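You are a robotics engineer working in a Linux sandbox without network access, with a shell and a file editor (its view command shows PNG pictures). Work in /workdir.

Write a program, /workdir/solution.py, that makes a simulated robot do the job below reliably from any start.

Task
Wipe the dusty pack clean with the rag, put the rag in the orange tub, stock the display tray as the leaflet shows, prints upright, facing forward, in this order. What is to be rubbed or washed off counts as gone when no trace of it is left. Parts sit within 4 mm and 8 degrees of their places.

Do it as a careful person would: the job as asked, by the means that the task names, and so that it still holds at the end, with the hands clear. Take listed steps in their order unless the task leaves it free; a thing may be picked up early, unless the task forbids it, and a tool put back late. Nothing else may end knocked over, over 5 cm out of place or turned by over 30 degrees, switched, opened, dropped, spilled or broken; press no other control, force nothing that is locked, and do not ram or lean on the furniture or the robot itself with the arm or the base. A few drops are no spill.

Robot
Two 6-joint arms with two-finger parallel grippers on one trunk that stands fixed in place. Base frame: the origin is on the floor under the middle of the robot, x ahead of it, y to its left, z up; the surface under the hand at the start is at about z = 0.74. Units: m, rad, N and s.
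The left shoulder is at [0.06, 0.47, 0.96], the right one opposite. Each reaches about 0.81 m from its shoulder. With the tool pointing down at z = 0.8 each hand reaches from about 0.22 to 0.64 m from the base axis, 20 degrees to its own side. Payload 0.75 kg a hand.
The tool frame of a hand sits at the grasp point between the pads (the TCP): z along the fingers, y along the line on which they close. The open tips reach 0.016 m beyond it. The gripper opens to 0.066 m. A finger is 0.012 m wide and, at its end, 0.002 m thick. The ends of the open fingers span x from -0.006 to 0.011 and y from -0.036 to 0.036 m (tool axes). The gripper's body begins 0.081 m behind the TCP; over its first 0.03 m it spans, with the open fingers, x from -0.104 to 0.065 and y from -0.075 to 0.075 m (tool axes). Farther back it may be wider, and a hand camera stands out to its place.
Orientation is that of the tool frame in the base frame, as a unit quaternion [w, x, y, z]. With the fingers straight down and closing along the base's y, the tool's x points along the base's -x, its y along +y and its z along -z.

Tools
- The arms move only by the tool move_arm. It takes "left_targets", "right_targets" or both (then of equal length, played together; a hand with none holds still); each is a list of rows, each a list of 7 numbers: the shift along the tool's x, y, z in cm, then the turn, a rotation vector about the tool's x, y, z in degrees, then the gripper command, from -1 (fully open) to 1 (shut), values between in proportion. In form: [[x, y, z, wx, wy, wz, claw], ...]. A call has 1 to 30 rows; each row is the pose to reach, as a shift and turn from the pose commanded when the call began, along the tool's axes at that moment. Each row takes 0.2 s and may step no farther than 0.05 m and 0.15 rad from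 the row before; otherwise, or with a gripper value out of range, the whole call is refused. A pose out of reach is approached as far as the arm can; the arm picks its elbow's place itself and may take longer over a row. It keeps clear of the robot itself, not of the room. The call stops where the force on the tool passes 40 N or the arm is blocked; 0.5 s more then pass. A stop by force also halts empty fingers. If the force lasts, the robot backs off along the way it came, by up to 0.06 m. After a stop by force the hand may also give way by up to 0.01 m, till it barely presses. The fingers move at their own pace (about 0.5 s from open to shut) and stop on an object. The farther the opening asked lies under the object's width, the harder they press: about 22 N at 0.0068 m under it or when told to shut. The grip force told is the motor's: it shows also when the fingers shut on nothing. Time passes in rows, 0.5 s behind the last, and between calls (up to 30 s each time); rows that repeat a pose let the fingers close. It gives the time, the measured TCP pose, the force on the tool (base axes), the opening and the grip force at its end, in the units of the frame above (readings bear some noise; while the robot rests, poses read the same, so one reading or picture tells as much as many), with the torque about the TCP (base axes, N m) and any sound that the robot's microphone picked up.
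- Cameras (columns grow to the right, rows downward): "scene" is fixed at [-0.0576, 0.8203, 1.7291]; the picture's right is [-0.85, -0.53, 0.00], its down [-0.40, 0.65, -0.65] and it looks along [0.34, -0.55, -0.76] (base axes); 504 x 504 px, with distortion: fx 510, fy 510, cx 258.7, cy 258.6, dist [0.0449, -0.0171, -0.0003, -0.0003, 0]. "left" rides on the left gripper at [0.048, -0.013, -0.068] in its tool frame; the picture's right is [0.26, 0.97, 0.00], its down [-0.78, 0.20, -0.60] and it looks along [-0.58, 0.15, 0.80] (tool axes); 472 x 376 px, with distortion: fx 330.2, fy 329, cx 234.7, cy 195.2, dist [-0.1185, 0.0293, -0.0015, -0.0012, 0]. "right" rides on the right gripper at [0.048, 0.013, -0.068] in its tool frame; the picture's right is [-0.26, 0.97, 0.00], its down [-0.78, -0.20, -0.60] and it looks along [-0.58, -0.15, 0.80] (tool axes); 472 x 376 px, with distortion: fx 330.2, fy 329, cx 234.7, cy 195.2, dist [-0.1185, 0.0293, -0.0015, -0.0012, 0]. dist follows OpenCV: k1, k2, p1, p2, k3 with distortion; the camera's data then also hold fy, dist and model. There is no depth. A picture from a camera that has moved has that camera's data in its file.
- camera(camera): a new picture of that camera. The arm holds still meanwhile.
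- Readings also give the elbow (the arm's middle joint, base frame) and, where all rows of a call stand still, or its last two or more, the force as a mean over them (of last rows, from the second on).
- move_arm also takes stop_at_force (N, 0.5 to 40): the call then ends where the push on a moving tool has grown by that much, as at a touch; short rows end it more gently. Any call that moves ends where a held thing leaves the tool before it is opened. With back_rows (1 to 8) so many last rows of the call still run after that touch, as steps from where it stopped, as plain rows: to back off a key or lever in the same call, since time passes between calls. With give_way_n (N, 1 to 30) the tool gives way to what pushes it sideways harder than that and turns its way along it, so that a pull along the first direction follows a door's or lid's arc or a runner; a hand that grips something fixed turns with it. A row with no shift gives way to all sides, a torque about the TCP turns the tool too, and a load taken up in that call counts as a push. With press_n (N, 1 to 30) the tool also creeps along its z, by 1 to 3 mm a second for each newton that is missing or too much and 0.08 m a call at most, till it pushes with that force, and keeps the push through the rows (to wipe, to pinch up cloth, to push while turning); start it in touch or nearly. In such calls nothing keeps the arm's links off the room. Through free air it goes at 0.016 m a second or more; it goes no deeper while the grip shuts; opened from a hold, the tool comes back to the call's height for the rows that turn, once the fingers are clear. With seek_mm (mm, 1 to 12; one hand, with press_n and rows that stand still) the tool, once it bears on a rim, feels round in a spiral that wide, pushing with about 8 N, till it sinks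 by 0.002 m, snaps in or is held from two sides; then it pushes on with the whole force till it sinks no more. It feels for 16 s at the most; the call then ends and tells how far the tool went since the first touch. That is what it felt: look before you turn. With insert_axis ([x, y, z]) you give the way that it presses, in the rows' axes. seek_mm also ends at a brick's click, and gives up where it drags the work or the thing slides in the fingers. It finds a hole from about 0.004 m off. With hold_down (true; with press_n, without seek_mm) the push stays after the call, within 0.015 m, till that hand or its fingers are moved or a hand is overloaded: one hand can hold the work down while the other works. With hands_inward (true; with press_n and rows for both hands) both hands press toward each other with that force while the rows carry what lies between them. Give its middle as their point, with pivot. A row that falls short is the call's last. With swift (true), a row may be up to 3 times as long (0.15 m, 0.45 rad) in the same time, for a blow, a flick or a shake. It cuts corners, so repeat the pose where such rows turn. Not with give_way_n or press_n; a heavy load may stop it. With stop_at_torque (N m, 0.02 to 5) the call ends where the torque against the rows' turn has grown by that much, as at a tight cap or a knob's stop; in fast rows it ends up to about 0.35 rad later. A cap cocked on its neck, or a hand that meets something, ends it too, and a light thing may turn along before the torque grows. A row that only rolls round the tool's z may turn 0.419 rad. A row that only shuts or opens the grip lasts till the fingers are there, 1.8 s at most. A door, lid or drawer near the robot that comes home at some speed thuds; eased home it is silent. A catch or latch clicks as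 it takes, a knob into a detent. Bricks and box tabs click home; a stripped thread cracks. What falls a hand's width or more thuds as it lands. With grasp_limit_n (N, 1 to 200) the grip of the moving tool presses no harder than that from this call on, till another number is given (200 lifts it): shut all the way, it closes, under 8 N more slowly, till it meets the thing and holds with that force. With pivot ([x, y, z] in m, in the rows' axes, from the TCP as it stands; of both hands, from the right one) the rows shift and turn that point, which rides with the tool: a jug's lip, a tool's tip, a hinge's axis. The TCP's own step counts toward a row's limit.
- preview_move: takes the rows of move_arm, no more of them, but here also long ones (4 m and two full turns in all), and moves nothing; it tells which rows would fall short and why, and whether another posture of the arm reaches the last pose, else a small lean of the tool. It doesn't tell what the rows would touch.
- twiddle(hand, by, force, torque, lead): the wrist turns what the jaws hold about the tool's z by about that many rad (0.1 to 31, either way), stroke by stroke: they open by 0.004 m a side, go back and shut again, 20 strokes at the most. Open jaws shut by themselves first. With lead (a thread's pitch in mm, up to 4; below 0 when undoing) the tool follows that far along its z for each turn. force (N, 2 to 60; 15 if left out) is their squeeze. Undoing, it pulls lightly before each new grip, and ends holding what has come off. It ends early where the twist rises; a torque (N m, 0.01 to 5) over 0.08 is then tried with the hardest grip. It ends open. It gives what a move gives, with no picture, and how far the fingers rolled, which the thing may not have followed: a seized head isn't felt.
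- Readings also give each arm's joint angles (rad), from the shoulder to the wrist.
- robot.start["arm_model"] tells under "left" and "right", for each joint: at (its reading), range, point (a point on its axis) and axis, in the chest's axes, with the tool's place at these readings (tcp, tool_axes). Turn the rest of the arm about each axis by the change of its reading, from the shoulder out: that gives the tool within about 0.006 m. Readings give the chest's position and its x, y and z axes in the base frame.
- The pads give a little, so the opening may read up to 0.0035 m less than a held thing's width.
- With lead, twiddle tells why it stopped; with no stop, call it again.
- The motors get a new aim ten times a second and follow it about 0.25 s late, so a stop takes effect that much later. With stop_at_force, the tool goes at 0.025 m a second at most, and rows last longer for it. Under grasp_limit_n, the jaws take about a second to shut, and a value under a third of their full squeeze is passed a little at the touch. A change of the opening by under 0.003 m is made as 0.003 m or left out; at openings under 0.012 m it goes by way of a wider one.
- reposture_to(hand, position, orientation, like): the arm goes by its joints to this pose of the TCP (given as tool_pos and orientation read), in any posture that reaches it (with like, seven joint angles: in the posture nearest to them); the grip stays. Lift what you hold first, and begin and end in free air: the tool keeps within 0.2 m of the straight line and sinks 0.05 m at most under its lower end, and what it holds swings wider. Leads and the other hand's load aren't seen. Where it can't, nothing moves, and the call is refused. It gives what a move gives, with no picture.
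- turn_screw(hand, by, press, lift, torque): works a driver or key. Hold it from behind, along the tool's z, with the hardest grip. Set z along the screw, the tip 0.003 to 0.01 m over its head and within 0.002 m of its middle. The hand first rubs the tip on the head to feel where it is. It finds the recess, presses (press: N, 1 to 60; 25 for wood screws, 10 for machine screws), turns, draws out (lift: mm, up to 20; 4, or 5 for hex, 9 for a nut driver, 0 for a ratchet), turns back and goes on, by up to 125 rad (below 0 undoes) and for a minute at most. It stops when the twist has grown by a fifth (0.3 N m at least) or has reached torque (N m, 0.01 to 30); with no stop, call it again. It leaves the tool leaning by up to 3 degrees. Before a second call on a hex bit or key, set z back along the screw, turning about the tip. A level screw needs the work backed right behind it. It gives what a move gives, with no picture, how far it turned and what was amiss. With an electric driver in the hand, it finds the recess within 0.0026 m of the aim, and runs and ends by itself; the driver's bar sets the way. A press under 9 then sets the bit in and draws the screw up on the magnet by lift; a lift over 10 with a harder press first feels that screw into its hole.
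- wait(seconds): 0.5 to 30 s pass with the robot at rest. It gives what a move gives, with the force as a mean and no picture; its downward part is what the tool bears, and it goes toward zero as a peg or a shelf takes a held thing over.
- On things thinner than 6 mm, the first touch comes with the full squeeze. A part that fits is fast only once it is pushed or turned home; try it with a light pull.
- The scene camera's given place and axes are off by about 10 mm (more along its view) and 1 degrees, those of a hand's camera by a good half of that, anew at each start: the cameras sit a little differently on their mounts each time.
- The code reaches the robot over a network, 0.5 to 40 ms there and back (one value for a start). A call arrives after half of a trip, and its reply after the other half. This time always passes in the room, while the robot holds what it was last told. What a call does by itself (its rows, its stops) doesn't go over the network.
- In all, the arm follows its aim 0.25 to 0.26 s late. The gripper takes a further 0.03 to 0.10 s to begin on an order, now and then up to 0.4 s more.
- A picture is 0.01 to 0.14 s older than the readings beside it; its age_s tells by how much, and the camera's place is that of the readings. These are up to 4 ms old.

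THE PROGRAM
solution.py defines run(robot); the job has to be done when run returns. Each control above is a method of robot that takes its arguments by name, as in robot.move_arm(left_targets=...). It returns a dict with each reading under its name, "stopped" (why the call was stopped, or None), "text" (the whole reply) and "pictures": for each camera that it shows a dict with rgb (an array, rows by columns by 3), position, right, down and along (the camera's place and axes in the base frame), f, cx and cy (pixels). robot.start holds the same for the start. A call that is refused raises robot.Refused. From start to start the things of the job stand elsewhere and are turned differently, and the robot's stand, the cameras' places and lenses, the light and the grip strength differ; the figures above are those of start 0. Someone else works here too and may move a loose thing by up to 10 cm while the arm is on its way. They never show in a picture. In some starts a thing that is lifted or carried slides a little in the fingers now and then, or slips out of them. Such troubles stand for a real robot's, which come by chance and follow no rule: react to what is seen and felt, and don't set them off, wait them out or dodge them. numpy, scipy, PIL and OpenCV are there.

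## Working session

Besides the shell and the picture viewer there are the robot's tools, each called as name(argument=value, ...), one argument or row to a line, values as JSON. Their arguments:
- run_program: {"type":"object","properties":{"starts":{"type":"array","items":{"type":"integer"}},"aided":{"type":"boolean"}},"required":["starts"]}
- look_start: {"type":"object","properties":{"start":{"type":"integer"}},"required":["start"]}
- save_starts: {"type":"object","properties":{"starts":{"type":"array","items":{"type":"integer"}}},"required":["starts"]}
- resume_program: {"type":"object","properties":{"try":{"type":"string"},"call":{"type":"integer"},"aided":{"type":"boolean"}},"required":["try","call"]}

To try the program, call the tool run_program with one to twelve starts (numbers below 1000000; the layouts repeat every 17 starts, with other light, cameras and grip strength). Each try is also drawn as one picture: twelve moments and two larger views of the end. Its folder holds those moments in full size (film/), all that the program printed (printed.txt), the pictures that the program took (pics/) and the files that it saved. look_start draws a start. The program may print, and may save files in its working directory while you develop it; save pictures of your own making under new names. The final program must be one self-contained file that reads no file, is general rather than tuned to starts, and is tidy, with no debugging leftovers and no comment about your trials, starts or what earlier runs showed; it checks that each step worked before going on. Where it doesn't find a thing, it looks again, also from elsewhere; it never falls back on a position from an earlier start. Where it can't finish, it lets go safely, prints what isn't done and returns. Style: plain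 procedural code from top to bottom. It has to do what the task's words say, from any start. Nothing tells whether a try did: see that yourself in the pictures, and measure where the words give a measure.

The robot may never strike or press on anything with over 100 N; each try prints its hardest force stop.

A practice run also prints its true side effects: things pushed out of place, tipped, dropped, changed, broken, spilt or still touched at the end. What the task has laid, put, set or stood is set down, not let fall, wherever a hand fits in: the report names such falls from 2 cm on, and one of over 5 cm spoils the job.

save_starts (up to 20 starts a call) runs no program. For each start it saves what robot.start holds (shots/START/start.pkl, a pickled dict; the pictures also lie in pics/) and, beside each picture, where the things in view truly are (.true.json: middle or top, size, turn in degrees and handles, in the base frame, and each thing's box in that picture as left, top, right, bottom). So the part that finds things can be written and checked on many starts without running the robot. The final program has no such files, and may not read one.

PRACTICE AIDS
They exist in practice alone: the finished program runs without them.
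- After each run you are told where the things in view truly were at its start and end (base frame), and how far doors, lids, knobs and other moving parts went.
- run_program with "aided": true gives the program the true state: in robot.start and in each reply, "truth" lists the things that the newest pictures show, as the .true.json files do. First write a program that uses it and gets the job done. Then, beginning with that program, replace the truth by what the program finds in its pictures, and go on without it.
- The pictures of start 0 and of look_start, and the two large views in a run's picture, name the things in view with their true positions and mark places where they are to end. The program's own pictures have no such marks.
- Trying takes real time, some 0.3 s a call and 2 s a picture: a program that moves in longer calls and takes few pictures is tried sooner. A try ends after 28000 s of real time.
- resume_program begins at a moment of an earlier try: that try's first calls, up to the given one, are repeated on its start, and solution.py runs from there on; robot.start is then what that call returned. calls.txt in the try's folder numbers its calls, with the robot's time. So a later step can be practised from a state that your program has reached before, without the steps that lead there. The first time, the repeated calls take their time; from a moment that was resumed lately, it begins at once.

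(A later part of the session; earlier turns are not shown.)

run_program(
  starts=[0,5,7,9,1003,1010],
  aided=true,
)

```text
start 0: the program ran to its end; ended at 825 s after 412 calls; force stops 0; side effects: ct sign is still touched; picture: runs/020_start0/film.png
truly, at the start (base frame, m): dusty pack middle [0.465, 0.126, 0.804], turned -88.0 degrees; display tray middle [0.436, -0.083, 0.767], turned -83.0 degrees; purple rack middle [0.475, -0.573, 0.767], turned -155.0 degrees; new sweet cracker pack middle [0.497, 0.227, 0.804], turned -88.0 degrees; new sweet cracker pack middle [0.533, 0.228, 0.804], turned -88.0 degrees; new sweet cracker pack middle [0.573, 0.13, 0.804], turned -88.0 degrees; purple price ticket middle [0.318, -0.274, 0.785], turned -104.0 degrees; blue rack middle [0.49, -0.313, 0.767], turned -105.0 degrees; new salted cracker pack middle [0.461, 0.226, 0.804], turned -88.0 degrees; new salted cracker pack middle [0.501, 0.127, 0.804], turned -88.0 degrees; new salted cracker pack middle [0.537, 0.128, 0.804], turned -88.0 degrees; new salted cracker pack middle [0.569, 0.23, 0.804], turned -88.0 degrees; blue price ticket middle [0.299, -0.351, 0.785], turned -104.0 degrees; red sign middle [0.274, -0.459, 0.83], turned -104.0 degrees; teal tray middle [0.402, 0.78, 0.757], turned -90.0 degrees; ticket block middle [0.294, -0.371, 0.757], turned -104.0 degrees
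truly, at the end (base frame, m): rag middle [0.282, 0.112, 0.752], its own corners [[0.368, 0.166, 0.747], [0.309, 0.109, 0.743], [0.225, 0.022, 0.743], [0.238, 0.169, 0.743]], 50% lying open; dusty pack middle [0.492, -0.022, 0.807], turned -82.0 degrees; tub top [0.311, 0.27, 0.744], turned -92.0 degrees; display tray middle [0.436, -0.083, 0.767], turned -82.0 degrees; purple rack middle [0.43, -0.031, 0.77], turned -82.0 degrees; new sweet cracker pack middle [0.456, -0.027, 0.807], turned -82.0 degrees; new sweet cracker pack middle [0.42, -0.031, 0.807], turned -82.0 degrees; new sweet cracker pack middle [0.385, -0.037, 0.807], turned -82.0 degrees; purple price ticket middle [0.319, -0.274, 0.785], turned -103.0 degrees; blue rack middle [0.444, -0.135, 0.77], turned -82.0 degrees; new salted cracker pack middle [0.506, -0.125, 0.807], turned -82.0 degrees; new salted cracker pack middle [0.47, -0.13, 0.807], turned -82.0 degrees; new salted cracker pack middle [0.435, -0.136, 0.807], turned -82.0 degrees; new salted cracker pack middle [0.399, -0.141, 0.807], turned -82.0 degrees; blue price ticket middle [0.301, -0.352, 0.785], turned -103.0 degrees; red sign middle [0.275, -0.459, 0.87], turned -104.0 degrees
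n103 plug_card: Trouble no clear way for the right arm
n103 plug_card: Trouble no clear way for the right arm
n103 plug_card: Trouble no clear way for the right arm
n103 CRASH RuntimeError('plug_card') ['attempt']

start 5: the program ran to its end; ended at 287 s after 173 calls; force stops 0; side effects: none; picture: runs/020_start5/film.png
truly, at the start (base frame, m): rag middle [0.382, 0.212, 0.752], its own corners [[0.468, 0.266, 0.747], [0.409, 0.209, 0.743], [0.325, 0.122, 0.743], [0.338, 0.269, 0.743]], 50% lying open; dusty pack middle [0.551, 0.223, 0.804], turned -90.0 degrees; tub top [0.402, 0.399, 0.744], turned -99.0 degrees; display tray middle [0.517, 0.011, 0.767], turned -82.0 degrees; purple rack middle [0.593, -0.416, 0.767], turned 168.0 degrees; new sweet cracker pack middle [0.588, 0.322, 0.804], turned -90.0 degrees; new sweet cracker pack middle [0.624, 0.322, 0.804], turned -90.0 degrees; new sweet cracker pack middle [0.659, 0.222, 0.804], turned -90.0 degrees; purple price ticket middle [0.354, -0.227, 0.785], turned -78.0 degrees; blue rack middle [0.604, -0.222, 0.767], turned -98.0 degrees; new salted cracker pack middle [0.552, 0.323, 0.804], turned -90.0 degrees; new salted cracker pack middle [0.587, 0.222, 0.804], turned -90.0 degrees; new salted cracker pack middle [0.623, 0.222, 0.804], turned -90.0 degrees; new salted cracker pack middle [0.66, 0.322, 0.804], turned -90.0 degrees; blue price ticket middle [0.371, -0.305, 0.785], turned -78.0 degrees; red sign middle [0.397, -0.412, 0.83], turned -78.0 degrees
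truly, at the end (base frame, m): rag middle [0.382, 0.212, 0.752], its own corners [[0.468, 0.266, 0.747], [0.409, 0.209, 0.743], [0.325, 0.122, 0.743], [0.338, 0.269, 0.743]], 50% lying open; dusty pack middle [0.552, 0.223, 0.804], turned -90.0 degrees; display tray middle [0.504, 0.018, 0.767], turned -121.0 degrees; purple rack middle [0.53, 0.064, 0.77], turned -121.0 degrees; new sweet cracker pack middle [0.588, 0.322, 0.804], turned -90.0 degrees; new sweet cracker pack middle [0.624, 0.322, 0.804], turned -90.0 degrees; new sweet cracker pack middle [0.659, 0.222, 0.804], turned -90.0 degrees; blue rack middle [0.476, -0.026, 0.77], turned -122.0 degrees; new salted cracker pack middle [0.552, 0.323, 0.804], turned -90.0 degrees; new salted cracker pack middle [0.587, 0.222, 0.804], turned -90.0 degrees; new salted cracker pack middle [0.623, 0.222, 0.804], turned -90.0 degrees; new salted cracker pack middle [0.66, 0.322, 0.804], turned -90.0 degrees; blue price ticket middle [0.371, -0.305, 0.785], turned -78.0 degrees; red sign middle [0.397, -0.412, 0.83], turned -78.0 degrees; delivery insert middle [0.597, 0.272, 0.767], turned -90.0 degrees; orange tub middle [0.402, 0.399, 0.76], turned -99.0 degrees
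n28 draw_tray_near: Trouble the tray has not followed
n32 draw_tray_near: Trouble the tray has not followed
n58 stock_pack: Dropped left
n60 CRASH RuntimeError('pack 4') ['attempt', 'recover']

start 7: the program ran to its end; ended at 288 s after 167 calls; force stops 0; side effects: none; picture: runs/020_start7/film.png
truly, at the start (base frame, m): rag middle [0.382, 0.112, 0.752], its own corners [[0.468, 0.166, 0.747], [0.409, 0.109, 0.743], [0.325, 0.022, 0.743], [0.338, 0.169, 0.743]], 50% lying open; dusty pack middle [0.562, 0.153, 0.804], turned -96.0 degrees; tub top [0.409, 0.274, 0.744], turned -90.0 degrees; display tray middle [0.47, -0.111, 0.767], turned -90.0 degrees; purple rack middle [0.628, -0.508, 0.767], turned -103.0 degrees; new sweet cracker pack middle [0.608, 0.249, 0.804], turned -96.0 degrees; new sweet cracker pack middle [0.644, 0.245, 0.804], turned -96.0 degrees; new sweet cracker pack middle [0.669, 0.142, 0.804], turned -96.0 degrees; purple price ticket middle [0.397, -0.287, 0.785], turned -90.0 degrees; blue rack middle [0.553, -0.356, 0.767], turned -100.0 degrees; new salted cracker pack middle [0.572, 0.252, 0.804], turned -96.0 degrees; new salted cracker pack middle [0.598, 0.149, 0.804], turned -96.0 degrees; new salted cracker pack middle [0.634, 0.146, 0.804], turned -96.0 degrees; new salted cracker pack middle [0.68, 0.242, 0.804], turned -96.0 degrees; blue price ticket middle [0.397, -0.367, 0.785], turned -90.0 degrees; red sign middle [0.399, -0.477, 0.83], turned -90.0 degrees
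truly, at the end (base frame, m): rag middle [0.382, 0.112, 0.752], its own corners [[0.468, 0.166, 0.747], [0.409, 0.109, 0.743], [0.325, 0.022, 0.743], [0.338, 0.169, 0.743]], 50% lying open; dusty pack middle [0.534, -0.059, 0.807], turned -89.0 degrees; display tray middle [0.47, -0.111, 0.767], turned -90.0 degrees; purple rack middle [0.471, -0.058, 0.77], turned -89.0 degrees; new sweet cracker pack middle [0.609, 0.248, 0.804], turned -95.0 degrees; new sweet cracker pack middle [0.645, 0.245, 0.804], turned -95.0 degrees; new sweet cracker pack middle [0.671, 0.142, 0.804], turned -95.0 degrees; purple price ticket middle [0.397, -0.287, 0.785], turned -90.0 degrees; blue rack middle [0.469, -0.164, 0.77], turned -91.0 degrees; new salted cracker pack middle [0.573, 0.252, 0.804], turned -95.0 degrees; new salted cracker pack middle [0.6, 0.149, 0.804], turned -95.0 degrees; new salted cracker pack middle [0.635, 0.145, 0.804], turned -95.0 degrees; new salted cracker pack middle [0.681, 0.242, 0.804], turned -95.0 degrees; blue price ticket middle [0.397, -0.367, 0.785], turned -90.0 degrees; red sign middle [0.399, -0.477, 0.83], turned -90.0 degrees; ticket block middle [0.397, -0.387, 0.757], turned -90.0 degrees
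n54 stock_pack: Trouble the left hand has no way to hold the carton
n55 stock_pack: Trouble the left hand has no way to hold the carton
n56 stock_pack: Trouble the left hand has no way to hold the carton
n56 CRASH RuntimeError('stock_pack') ['attempt']

start 9: the program ran to its end; ended at 287 s after 187 calls; force stops 0; side effects: none; picture: runs/020_start9/film.png
truly, at the start (base frame, m): rag middle [0.282, 0.062, 0.752], its own corners [[0.368, 0.116, 0.747], [0.309, 0.059, 0.743], [0.225, -0.028, 0.743], [0.238, 0.119, 0.743]], 50% lying open; dusty pack middle [0.469, 0.073, 0.804], turned -90.0 degrees; tub top [0.295, 0.272, 0.744], turned -95.0 degrees; display tray middle [0.359, -0.154, 0.767], turned -179.0 degrees; purple rack middle [0.476, -0.597, 0.767], turned 52.0 degrees; new sweet cracker pack middle [0.505, 0.173, 0.804], turned -90.0 degrees; new sweet cracker pack middle [0.541, 0.173, 0.804], turned -90.0 degrees; new sweet cracker pack middle [0.577, 0.072, 0.804], turned -90.0 degrees; purple price ticket middle [0.25, -0.342, 0.785], turned -84.0 degrees; blue rack middle [0.467, -0.422, 0.767], turned 84.0 degrees; new salted cracker pack middle [0.469, 0.173, 0.804], turned -90.0 degrees; new salted cracker pack middle [0.505, 0.073, 0.804], turned -90.0 degrees; new salted cracker pack middle [0.541, 0.073, 0.804], turned -90.0 degrees; new salted cracker pack middle [0.577, 0.172, 0.804], turned -90.0 degrees; blue price ticket middle [0.259, -0.421, 0.785], turned -84.0 degrees; red sign middle [0.272, -0.531, 0.83], turned -84.0 degrees
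truly, at the end (base frame, m): rag middle [0.282, 0.062, 0.752], its own corners [[0.368, 0.116, 0.747], [0.309, 0.059, 0.743], [0.225, -0.028, 0.743], [0.238, 0.119, 0.743]], 50% lying open; dusty pack middle [0.469, 0.073, 0.804], turned -90.0 degrees; tub top [0.295, 0.272, 0.744], turned -95.0 degrees; display tray middle [0.359, -0.153, 0.767], turned -179.0 degrees; purple rack middle [0.412, -0.152, 0.77], turned -179.0 degrees; new sweet cracker pack middle [0.505, 0.173, 0.804], turned -90.0 degrees; new sweet cracker pack middle [0.541, 0.173, 0.804], turned -90.0 degrees; purple price ticket middle [0.25, -0.342, 0.785], turned -84.0 degrees; blue rack middle [0.308, -0.155, 0.77], turned -179.0 degrees; new salted cracker pack middle [0.469, 0.173, 0.804], turned -90.0 degrees; new salted cracker pack middle [0.577, 0.172, 0.804], turned -90.0 degrees; blue price ticket middle [0.259, -0.421, 0.785], turned -84.0 degrees; red sign middle [0.272, -0.531, 0.83], turned -84.0 degrees; ticket block middle [0.261, -0.441, 0.757], turned -84.0 degrees; orange tub middle [0.295, 0.272, 0.76], turned -95.0 degrees; teal tray middle [0.402, 0.73, 0.757], turned -90.0 degrees
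n46 set_rack: Trouble the blue rack does not sit in its lane
n57 set_rack: Trouble the blue rack does not sit in its lane
n68 set_rack: Trouble the blue rack does not sit in its lane
n68 CRASH RuntimeError('set_rack') ['attempt']

start 1003: the program ran to its end; ended at 219 s after 98 calls; force stops 0; side effects: none; picture: runs/020_start1003/film.png
truly, at the start (base frame, m): rag middle [0.282, 0.112, 0.752], its own corners [[0.368, 0.166, 0.747], [0.309, 0.109, 0.743], [0.225, 0.022, 0.743], [0.238, 0.169, 0.743]], 50% lying open; dusty pack middle [0.465, 0.126, 0.804], turned -88.0 degrees; display tray middle [0.436, -0.083, 0.767], turned -83.0 degrees; purple rack middle [0.475, -0.573, 0.767], turned -155.0 degrees; new sweet cracker pack middle [0.497, 0.227, 0.804], turned -88.0 degrees; new sweet cracker pack middle [0.533, 0.228, 0.804], turned -88.0 degrees; new sweet cracker pack middle [0.573, 0.13, 0.804], turned -88.0 degrees; purple price ticket middle [0.318, -0.274, 0.785], turned -104.0 degrees; blue rack middle [0.49, -0.313, 0.767], turned -105.0 degrees; new salted cracker pack middle [0.461, 0.226, 0.804], turned -88.0 degrees; new salted cracker pack middle [0.501, 0.127, 0.804], turned -88.0 degrees; new salted cracker pack middle [0.537, 0.128, 0.804], turned -88.0 degrees; new salted cracker pack middle [0.569, 0.23, 0.804], turned -88.0 degrees; blue price ticket middle [0.299, -0.351, 0.785], turned -104.0 degrees; red sign middle [0.274, -0.459, 0.83], turned -104.0 degrees; teal tray middle [0.402, 0.78, 0.757], turned -90.0 degrees
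truly, at the end (base frame, m): rag middle [0.323, 0.282, 0.76], its own corners [[0.347, 0.215, 0.747], [0.298, 0.278, 0.746], [0.236, 0.261, 0.747], [0.332, 0.338, 0.746]], 43% lying open; dusty pack middle [0.482, 0.118, 0.804], turned -84.0 degrees; tub top [0.311, 0.27, 0.744], turned -92.0 degrees; display tray middle [0.436, -0.083, 0.767], turned -83.0 degrees; purple rack middle [0.475, -0.573, 0.767], turned -155.0 degrees; new sweet cracker pack middle [0.507, 0.222, 0.804], turned -84.0 degrees; new sweet cracker pack middle [0.543, 0.226, 0.804], turned -84.0 degrees; new sweet cracker pack middle [0.59, 0.13, 0.804], turned -84.0 degrees; purple price ticket middle [0.318, -0.274, 0.785], turned -104.0 degrees; blue rack middle [0.49, -0.313, 0.767], turned -105.0 degrees; new salted cracker pack middle [0.471, 0.218, 0.804], turned -84.0 degrees; new salted cracker pack middle [0.518, 0.122, 0.804], turned -84.0 degrees; new salted cracker pack middle [0.554, 0.126, 0.804], turned -84.0 degrees; new salted cracker pack middle [0.578, 0.229, 0.804], turned -84.0 degrees; blue price ticket middle [0.299, -0.351, 0.785], turned -104.0 degrees; red sign middle [0.274, -0.459, 0.83], turned -104.0 degrees

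start 1010: the program ran to its end; ended at 272 s after 116 calls; force stops 0; side effects: none; picture: runs/020_start1010/film.png
truly, at the start (base frame, m): rag middle [0.382, 0.112, 0.752], its own corners [[0.468, 0.166, 0.747], [0.409, 0.109, 0.743], [0.325, 0.022, 0.743], [0.338, 0.169, 0.743]], 50% lying open; dusty pack middle [0.562, 0.153, 0.804], turned -96.0 degrees; tub top [0.409, 0.274, 0.744], turned -90.0 degrees; display tray middle [0.47, -0.111, 0.767], turned -90.0 degrees; purple rack middle [0.628, -0.508, 0.767], turned -103.0 degrees; new sweet cracker pack middle [0.608, 0.249, 0.804], turned -96.0 degrees; new sweet cracker pack middle [0.644, 0.245, 0.804], turned -96.0 degrees; new sweet cracker pack middle [0.669, 0.142, 0.804], turned -96.0 degrees; purple price ticket middle [0.397, -0.286, 0.785], turned -90.0 degrees; blue rack middle [0.553, -0.356, 0.767], turned -100.0 degrees; new salted cracker pack middle [0.572, 0.253, 0.804], turned -96.0 degrees; new salted cracker pack middle [0.598, 0.149, 0.804], turned -96.0 degrees; new salted cracker pack middle [0.634, 0.146, 0.804], turned -96.0 degrees; new salted cracker pack middle [0.68, 0.242, 0.804], turned -96.0 degrees; blue price ticket middle [0.397, -0.366, 0.785], turned -90.0 degrees; red sign middle [0.399, -0.476, 0.83], turned -90.0 degrees
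truly, at the end (base frame, m): rag middle [0.421, 0.282, 0.76], its own corners [[0.456, 0.216, 0.747], [0.421, 0.266, 0.753], [0.335, 0.264, 0.747], [0.414, 0.337, 0.747]], 43% lying open; dusty pack middle [0.575, 0.143, 0.804], turned -91.0 degrees; tub top [0.409, 0.274, 0.744], turned -90.0 degrees; display tray middle [0.47, -0.111, 0.767], turned -90.0 degrees; purple rack middle [0.628, -0.508, 0.767], turned -103.0 degrees; new sweet cracker pack middle [0.614, 0.242, 0.804], turned -91.0 degrees; new sweet cracker pack middle [0.65, 0.241, 0.804], turned -91.0 degrees; new sweet cracker pack middle [0.683, 0.14, 0.804], turned -91.0 degrees; purple price ticket middle [0.397, -0.286, 0.785], turned -90.0 degrees; blue rack middle [0.553, -0.356, 0.767], turned -100.0 degrees; new salted cracker pack middle [0.578, 0.243, 0.804], turned -91.0 degrees; new salted cracker pack middle [0.611, 0.142, 0.804], turned -91.0 degrees; new salted cracker pack middle [0.647, 0.141, 0.804], turned -91.0 degrees; new salted cracker pack middle [0.686, 0.24, 0.804], turned -91.0 degrees; blue price ticket middle [0.397, -0.366, 0.785], turned -90.0 degrees; red sign middle [0.399, -0.476, 0.83], turned -90.0 degrees
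```

```bash
cd /workdir && ls && wc -l src/*.py dev/*.py && ls runs | tail -20
```

```text
dev
mk.sh
mont.py
pics
runs
shots
solution.py
src
start0
tmp
   180 src/s1_geom.py
   129 src/s2_shapes.py
   382 src/s3_est.py
   266 src/s4_motion.py
   178 src/s5_find.py
   256 src/s6_grip.py
   149 src/s7_wipe.py
   219 src/s8_stock.py
    63 src/s9_run.py
    53 dev/base.py
    60 dev/bundle.py
    75 dev/dv.py
    25 dev/e1.py
    26 dev/e2.py
    17 dev/e3.py
    38 dev/expl.py
    74 dev/fit0.py
    31 dev/full.py
    43 dev/hook.py
     9 dev/layouts.py
     3 dev/load.py
     8 dev/world.py
  2284 total
009_start1
010_start1
011_start0
011_start11
012_start0
012_start11
013_start1
014_start1
015_start1
016_start1
017_start1
018_start1
019_start0
019_start5
020_start0
020_start1003
020_start1010
020_start5
020_start7
020_start9
```

```bash
cd /workdir && cat src/s1_geom.py src/s2_shapes.py
```

```text
"""Wipe the dusty pack, put the rag in the tub and stock the display tray.

The left arm wipes and takes the packs out of their carton. The right arm sets the
racks, takes each pack over in mid-air, and plugs in the sign and the tickets.
One Kalman filter holds the errors of both arms and of the cameras together with the
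poses of all things; every picture corrects it by the outlines and prints it shows.

A thing's own frame has x to its right, y to its back and z up. Units: m, rad, N, s.
"""
from types import SimpleNamespace

import cv2
import numpy as np
from numpy.linalg import inv, norm
from scipy.spatial import ConvexHull
from scipy.spatial.distance import cdist

S = SimpleNamespace()
TABLE = 0.74
DEG = np.pi / 180
SIDE = {"left": 1, "right": -1}
OTHER = {"left": "right", "right": "left"}


class Trouble(Exception):
    """A step did not work."""


class Moved(Trouble):
    """A thing is no longer where it was seen."""


class Dropped(Trouble):
    """What a hand held has left it."""


# ---------------------------------------------------------------- geometry

def turn(w):
    return cv2.Rodrigues(np.array(w, float))[0]


def turn_of(R):
    return cv2.Rodrigues(np.ascontiguousarray(R[:3, :3]))[0].ravel()


def pose(p=(0, 0, 0), R=None):
    M = np.eye(4)
    M[:3, 3] = p
    if R is not None:
        M[:3, :3] = R[:3, :3]
    return M


def shift(x=0.0, y=0.0, z=0.0):
    return pose((x, y, z))


def rx(a):
    return pose(R=turn((a, 0, 0)))


def ry(a):
    return pose(R=turn((0, a, 0)))


def rz(a):
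    return pose(R=turn((0, 0, a)))


def nudge(d):
    return pose(d[:3], turn(d[3:]))


def nudge_of(M):
    return np.r_[M[:3, 3], turn_of(M)]


def apply(M, X):
    return np.asarray(X, float) @ M[:3, :3].T + M[:3, 3]


def adjoint(M):
    R, (x, y, z) = M[:3, :3], M[:3, 3]
    A = np.zeros((6, 6))
    A[:3, :3] = A[3:, 3:] = R
    A[:3, 3:] = np.array([[0, -z, y], [z, 0, -x], [-y, x, 0]]) @ R
    return A


def wrap(a):
    return (a + np.pi) % (2 * np.pi) - np.pi


def unit(v):
    return v / (norm(v, axis=-1, keepdims=True) + 1e-12)


def ramp(v, low, high):
    return np.clip((v - low) / (high - low), 0, 1).astype(np.float32)


def on_table(x, y, yaw):
    return shift(x, y, TABLE) @ rz(yaw)


def yaw_of(M):
    return np.arctan2(M[1, 0], M[0, 0])


def between(A, B, share):
    """The pose that share of the way from A to B."""
    return A @ nudge(share * nudge_of(inv(A) @ B))


def from_quaternion(q):
    v = np.array(q[1:], float)
    return turn(unit(v) * 2 * np.arctan2(norm(v), q[0]))


def to_quaternion(M):
    R = M[:3, :3]
    skew = np.array([R[2, 1] - R[1, 2], R[0, 2] - R[2, 0], R[1, 0] - R[0, 1]])
    K = np.block([[np.trace(R), skew], [skew[:, None], R + R.T - np.trace(R) * np.eye(3)]])
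    return np.linalg.eigh(K)[1][:, -1].tolist()


# ---------------------------------------------------------------- the arms' kinematics

SHOULDER = {hand: np.array([0.06, 0.47 * side, 0.96]) for hand, side in SIDE.items()}
UPPER_ARM, FOREARM, HAND = np.array([0.0595, 0, 0.3]), 0.3, 0.1998
LOWEST = np.array([-3.05, -1.81, 0.035, -3.05, -1.83, -3.05])
HIGHEST = np.array([3.05, 1.22, 3.1, 3.05, 2.19, 3.05])
DOWN = np.diag([-1.0, 1, -1, 1])


def chain(hand, q):
    """The tool's pose, and a point on each joint's axis with its direction."""
    links = {2: UPPER_ARM, 4: np.array([0, 0, FOREARM])}
    p, R, points, axes = SHOULDER[hand], np.eye(3), [], []
    for k in range(6):
        if k in links:
            p = p + R @ links[k]
        axis = np.array((0, 0, -SIDE[hand]) if k in (0, 3, 5) else (0, 1, 0), float)
        points.append(p)
        axes.append(R @ axis)
        R = R @ turn(axis * q[k])
    return pose(p + HAND * R[:, 2], R), np.array(points), np.array(axes)


def solve(hand, M, near=None):
    """Joint angles for a tool pose, elbow up; None where the wrist is too far."""
    w = M[:3, 3] - HAND * M[:3, 2] - SHOULDER[hand]
    upper, kink = norm(UPPER_ARM), np.arctan2(UPPER_ARM[0], UPPER_ARM[2])
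    c = (w @ w - upper ** 2 - FOREARM ** 2) / (2 * upper * FOREARM)
    if abs(c) > 1:
        return None
    bend, heading, s = np.arccos(c), np.arctan2(w[1], w[0]), -SIDE[hand]
    lift = (np.arctan2(np.hypot(w[0], w[1]), w[2]) - kink
            - np.arctan2(FOREARM * np.sin(bend), upper + FOREARM * c))
    W = (turn((0, 0, heading)) @ turn((0, lift + bend + kink, 0))).T @ M[:3, :3]
    q = np.array([s * heading, lift, bend + kink, s * np.arctan2(W[1, 2], W[0, 2]),
                  np.arccos(np.clip(W[2, 2], -1, 1)), s * np.arctan2(W[2, 1], -W[2, 0])])
    flipped = np.r_[q[:3], wrap(q[3] + np.pi), -q[4], wrap(q[5] + np.pi)]
    if near is not None and abs(flipped - near).sum() < abs(q - near).sum():
        return flipped
    return q


def gravity_torques(hand, q):
    """What the weight of the links puts on each joint, N m."""
    M, points, axes = chain(hand, q)
    masses = ((0.8, (points[1] + points[2]) / 2, 2), (0.9, (points[2] + points[4]) / 2, 3),
              (0.75, apply(M, (-0.01, 0, -0.125)), 6))
    torques = np.zeros(6)
    for mass, centre, joints in masses:
        d = centre - points[:joints]
        torques[:joints] -= 9.81 * mass * (d[:, 1] * axes[:joints, 0] - d[:, 0] * axes[:joints, 1])
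    return torques


# ---------------------------------------------------------------- shapes, as convex parts in mm

def box(x0, x1, y0, y1, z0, z1):
    return [(x, y, z) for x in (x0, x1) for y in (y0, y1) for z in (z0, z1)]


def rounded(a, b, r, z):
    return [(sx * (a - r + r * np.cos(t)), sy * (b - r + r * np.sin(t)), z)
            for sx in (-1, 1) for sy in (-1, 1) for t in np.linspace(0, np.pi / 2, 4)]


def planes_of(parts):
    planes = [np.unique(ConvexHull(part).equations.round(7), axis=0) for part in parts]
    most = max(len(p) for p in planes)
    return np.array([np.vstack([p] + [p[:1]] * (most - len(p))) for p in planes])


def shape(colour, outlined, plain=(), step=4.0, **traits):
    """A shape whose outlined parts have that colour; plain parts only hide and block.

    A search looks for the sought parts: strict is what a gap in their colour costs, apart what
    that colour round them costs. The arms keep clear of the solid parts; the hiding parts hide other things."""
    traits = {"sought": outlined, "strict": 1.0, "apart": 1.0, "front_only": False, "slack": 0.0005,
              "solid": [*outlined, *plain], "hiding": [*outlined, *plain], **traits}
    outlined, plain, sought, solid, hiding = (
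        [np.array(part, float) / 1000 for part in parts]
        for parts in (outlined, plain, traits.pop("sought"), traits.pop("solid"), traits.pop("hiding")))
    points, along, face1, face2 = edge_samples(outlined, step / 1000)
    corners = np.vstack(solid)
    middle = (corners.min(0) + corners.max(0)) / 2
    return SimpleNamespace(colour=colour, outlined=outlined, planes=planes_of(outlined + plain), sought=sought,
                           points=points, along=along, face1=face1, face2=face2, solid=planes_of(solid),
                           hiding=planes_of(hiding), middle=middle, radius=norm(corners - middle, axis=1).max(),
                           skin=np.vstack([corners, edge_samples(solid, 0.015)[0]]), **traits)


def edge_samples(parts, step):
    """Points along the parts' edges, with each edge's direction and the normals of its two faces."""
    samples = []
    for corners in parts:
        hull = ConvexHull(corners)
        for face, (triangle, neighbours) in enumerate(zip(hull.simplices, hull.neighbors)):
            for k, other in enumerate(neighbours):
                n1, n2 = hull.equations[face, :3], hull.equations[other, :3]
                a, b = corners[triangle[k - 1]], corners[triangle[k - 2]]
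                count = round(norm(b - a) / step)
                if other > face and n1 @ n2 < 0.9999:
                    samples += [(a + (b - a) * (i + 0.5) / count, unit(b - a), n1, n2) for i in range(count)]
    return np.reshape(samples, (-1, 4, 3)).transpose(1, 0, 2)


def finger_parts(side):
    def section(z):
        t = (16 - z) / 46
        return [(x, side * y, z) for x in (-1.5 - 16 * t, 8.6 + 9.3 * t) for y in (4.3 * t, 1.6 + 20 * t)]
    return [section(16) + section(-24)], [section(-24) + section(-62)]


def rack_parts(x=0):
    parts = [box(x - 48, x + 48, -86, 85.5, 0, 2), box(x - 48, x - 46.5, -79, 79, 0, 33),
             box(x + 46.5, x + 48, -79, 79, 0, 33)]
    profile = ((-4.5, 0), (6.6, 0), (-4.5, 10), (5.4, 47), (19.2, 47), (10.2, 54.3), (16.8, 54.3))
    for fin in range(5):
        parts.append([(x + dx, 36 * fin - 81.4 + y, z) for dx in (-44.3, 44.3) for y, z in profile])
    return parts


SOCKETS = {"purple ticket": (-52, -112.3), "blue ticket": (52, -112.3), "sign": (0, 112.3)}


def walls(a, b, thick, height):
    return [box(*sorted((s * a, s * (a - thick))), -b, b, 0, height) for s in (-1, 1)] + [
        box(-a, a, *sorted((s * b, s * (b - thick))), 0, height) for s in (-1, 1)]


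def tray_shape():
    rim = sum((rounded(121.5 - inset, 107.5 - inset, 12.6 - inset, z)
               for inset, z in ((0.6, 47.8), (0, 49.8), (0.3, 52.9), (3.7, 55))), [])
    sockets = [box(x - 12, x + 12, y - 4.3, y + 4.3, 31.2, 54.4) for x, y in SOCKETS.values()]
    body = rounded(103, 87.8, 4, 0) + rounded(113, 97.8, 7, 48)
    return shape("grey", [rim] + sockets, [body], apart=3, solid=walls(121.5, 107.5, 11, 55) + sockets,
                 hiding=walls(121.5, 107.5, 10, 55))


def tub_shape():
    body = rounded(73, 73, 14, 0) + rounded(77.5, 77.5, 17.7, 5) + rounded(79.2, 79.2, 17.7, 37)
    return shape("orange", [body], solid=walls(79, 79, 3, 37))


def pack_shape():
    """A pillow pack, known by the stripes on its two seals and the band across its front."""
    prints = []
    for z, wave in ((58.8, (-1.2, 0.6, -0.1, 1.6, 1.3, 0.3)), (-58.8, (-0.9,) * 6)):
        for k, y in enumerate(wave):
            prints.append([(13.87 * k - 31.9 + dx - 0.564 * dz, y + dy, z + dz)
                           for dx in (-3.9, 3.9) for dy in (-0.3, 0.3) for dz in (-3.9, 3.9)])
    band = ((-43, -1.9), (-30, -6.3), (-15, -6.1), (15, -6.1), (30, -6.3), (43, -1.9))
    for ends in zip(band, band[1:]):
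        prints.append([(x, y + dy, z + x / 8) for x, y in ends for dy in (0, 0.5) for z in (-16.9, 9.2)])
    crackers = [(r * np.cos(t), y, r * np.sin(t)) for t in np.arange(10) * np.pi / 5
                for r, y in ((42, -1), (42, 3), (27, -5.5), (30, 7))]
    pillow = box(-43, 43, -1, 1, -62, 62) + box(-28, 28, -9, 9, -38, 38)
    return shape("print", prints, [crackers], 5, sought=prints[:6], strict=0.3,
                 front_only=True, slack=0.0006, solid=[pillow])


def card_shape(colour, half_width, bottom, top):
    """A sign or a ticket: a plate on a flat stem."""
    return shape(colour, [box(-half_width, half_width, -1.5, 1.5, bottom, top), box(-9, 9, -1.5, 1.5, 0, bottom)],
                 step=3, strict=0.3, slack=0.0008)


def label_shape():
    """A ticket known by its white label, for where its outline is lost against the racks."""
    plate = [box(-28, 28, -1.4, 1.5, 25, 60), box(-9, 9, -1.4, 1.5, 0, 25)]
    return shape("label", [box(-23.8, 23.8, -1.6, -1.5, 28.7, 56.3)], plate, 2, front_only=True)


def leaflet_shape():
    sheet = [(x, y + dy, z) for x in (-210, 210) for dy in (0, 2) for y, z in ((0, 0), (134, 265))]
    return shape("white", [sheet], step=12, strict=0.4, solid=[sheet + box(-210, 210, 130, 134, 0, 2)])


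def stand_shape():
    """The robot's own stand and the feet of its arms, in the base frame."""
    feet = [[(60 + 78 * np.cos(t), y + 78 * np.sin(t), z) for t in np.arange(8) * np.pi / 4 for z in (835, 990)]
            for y in (-470, 470)]
    return shape(None, [], [box(-200, 172, -620, 620, 600, 835)] + feet)
```

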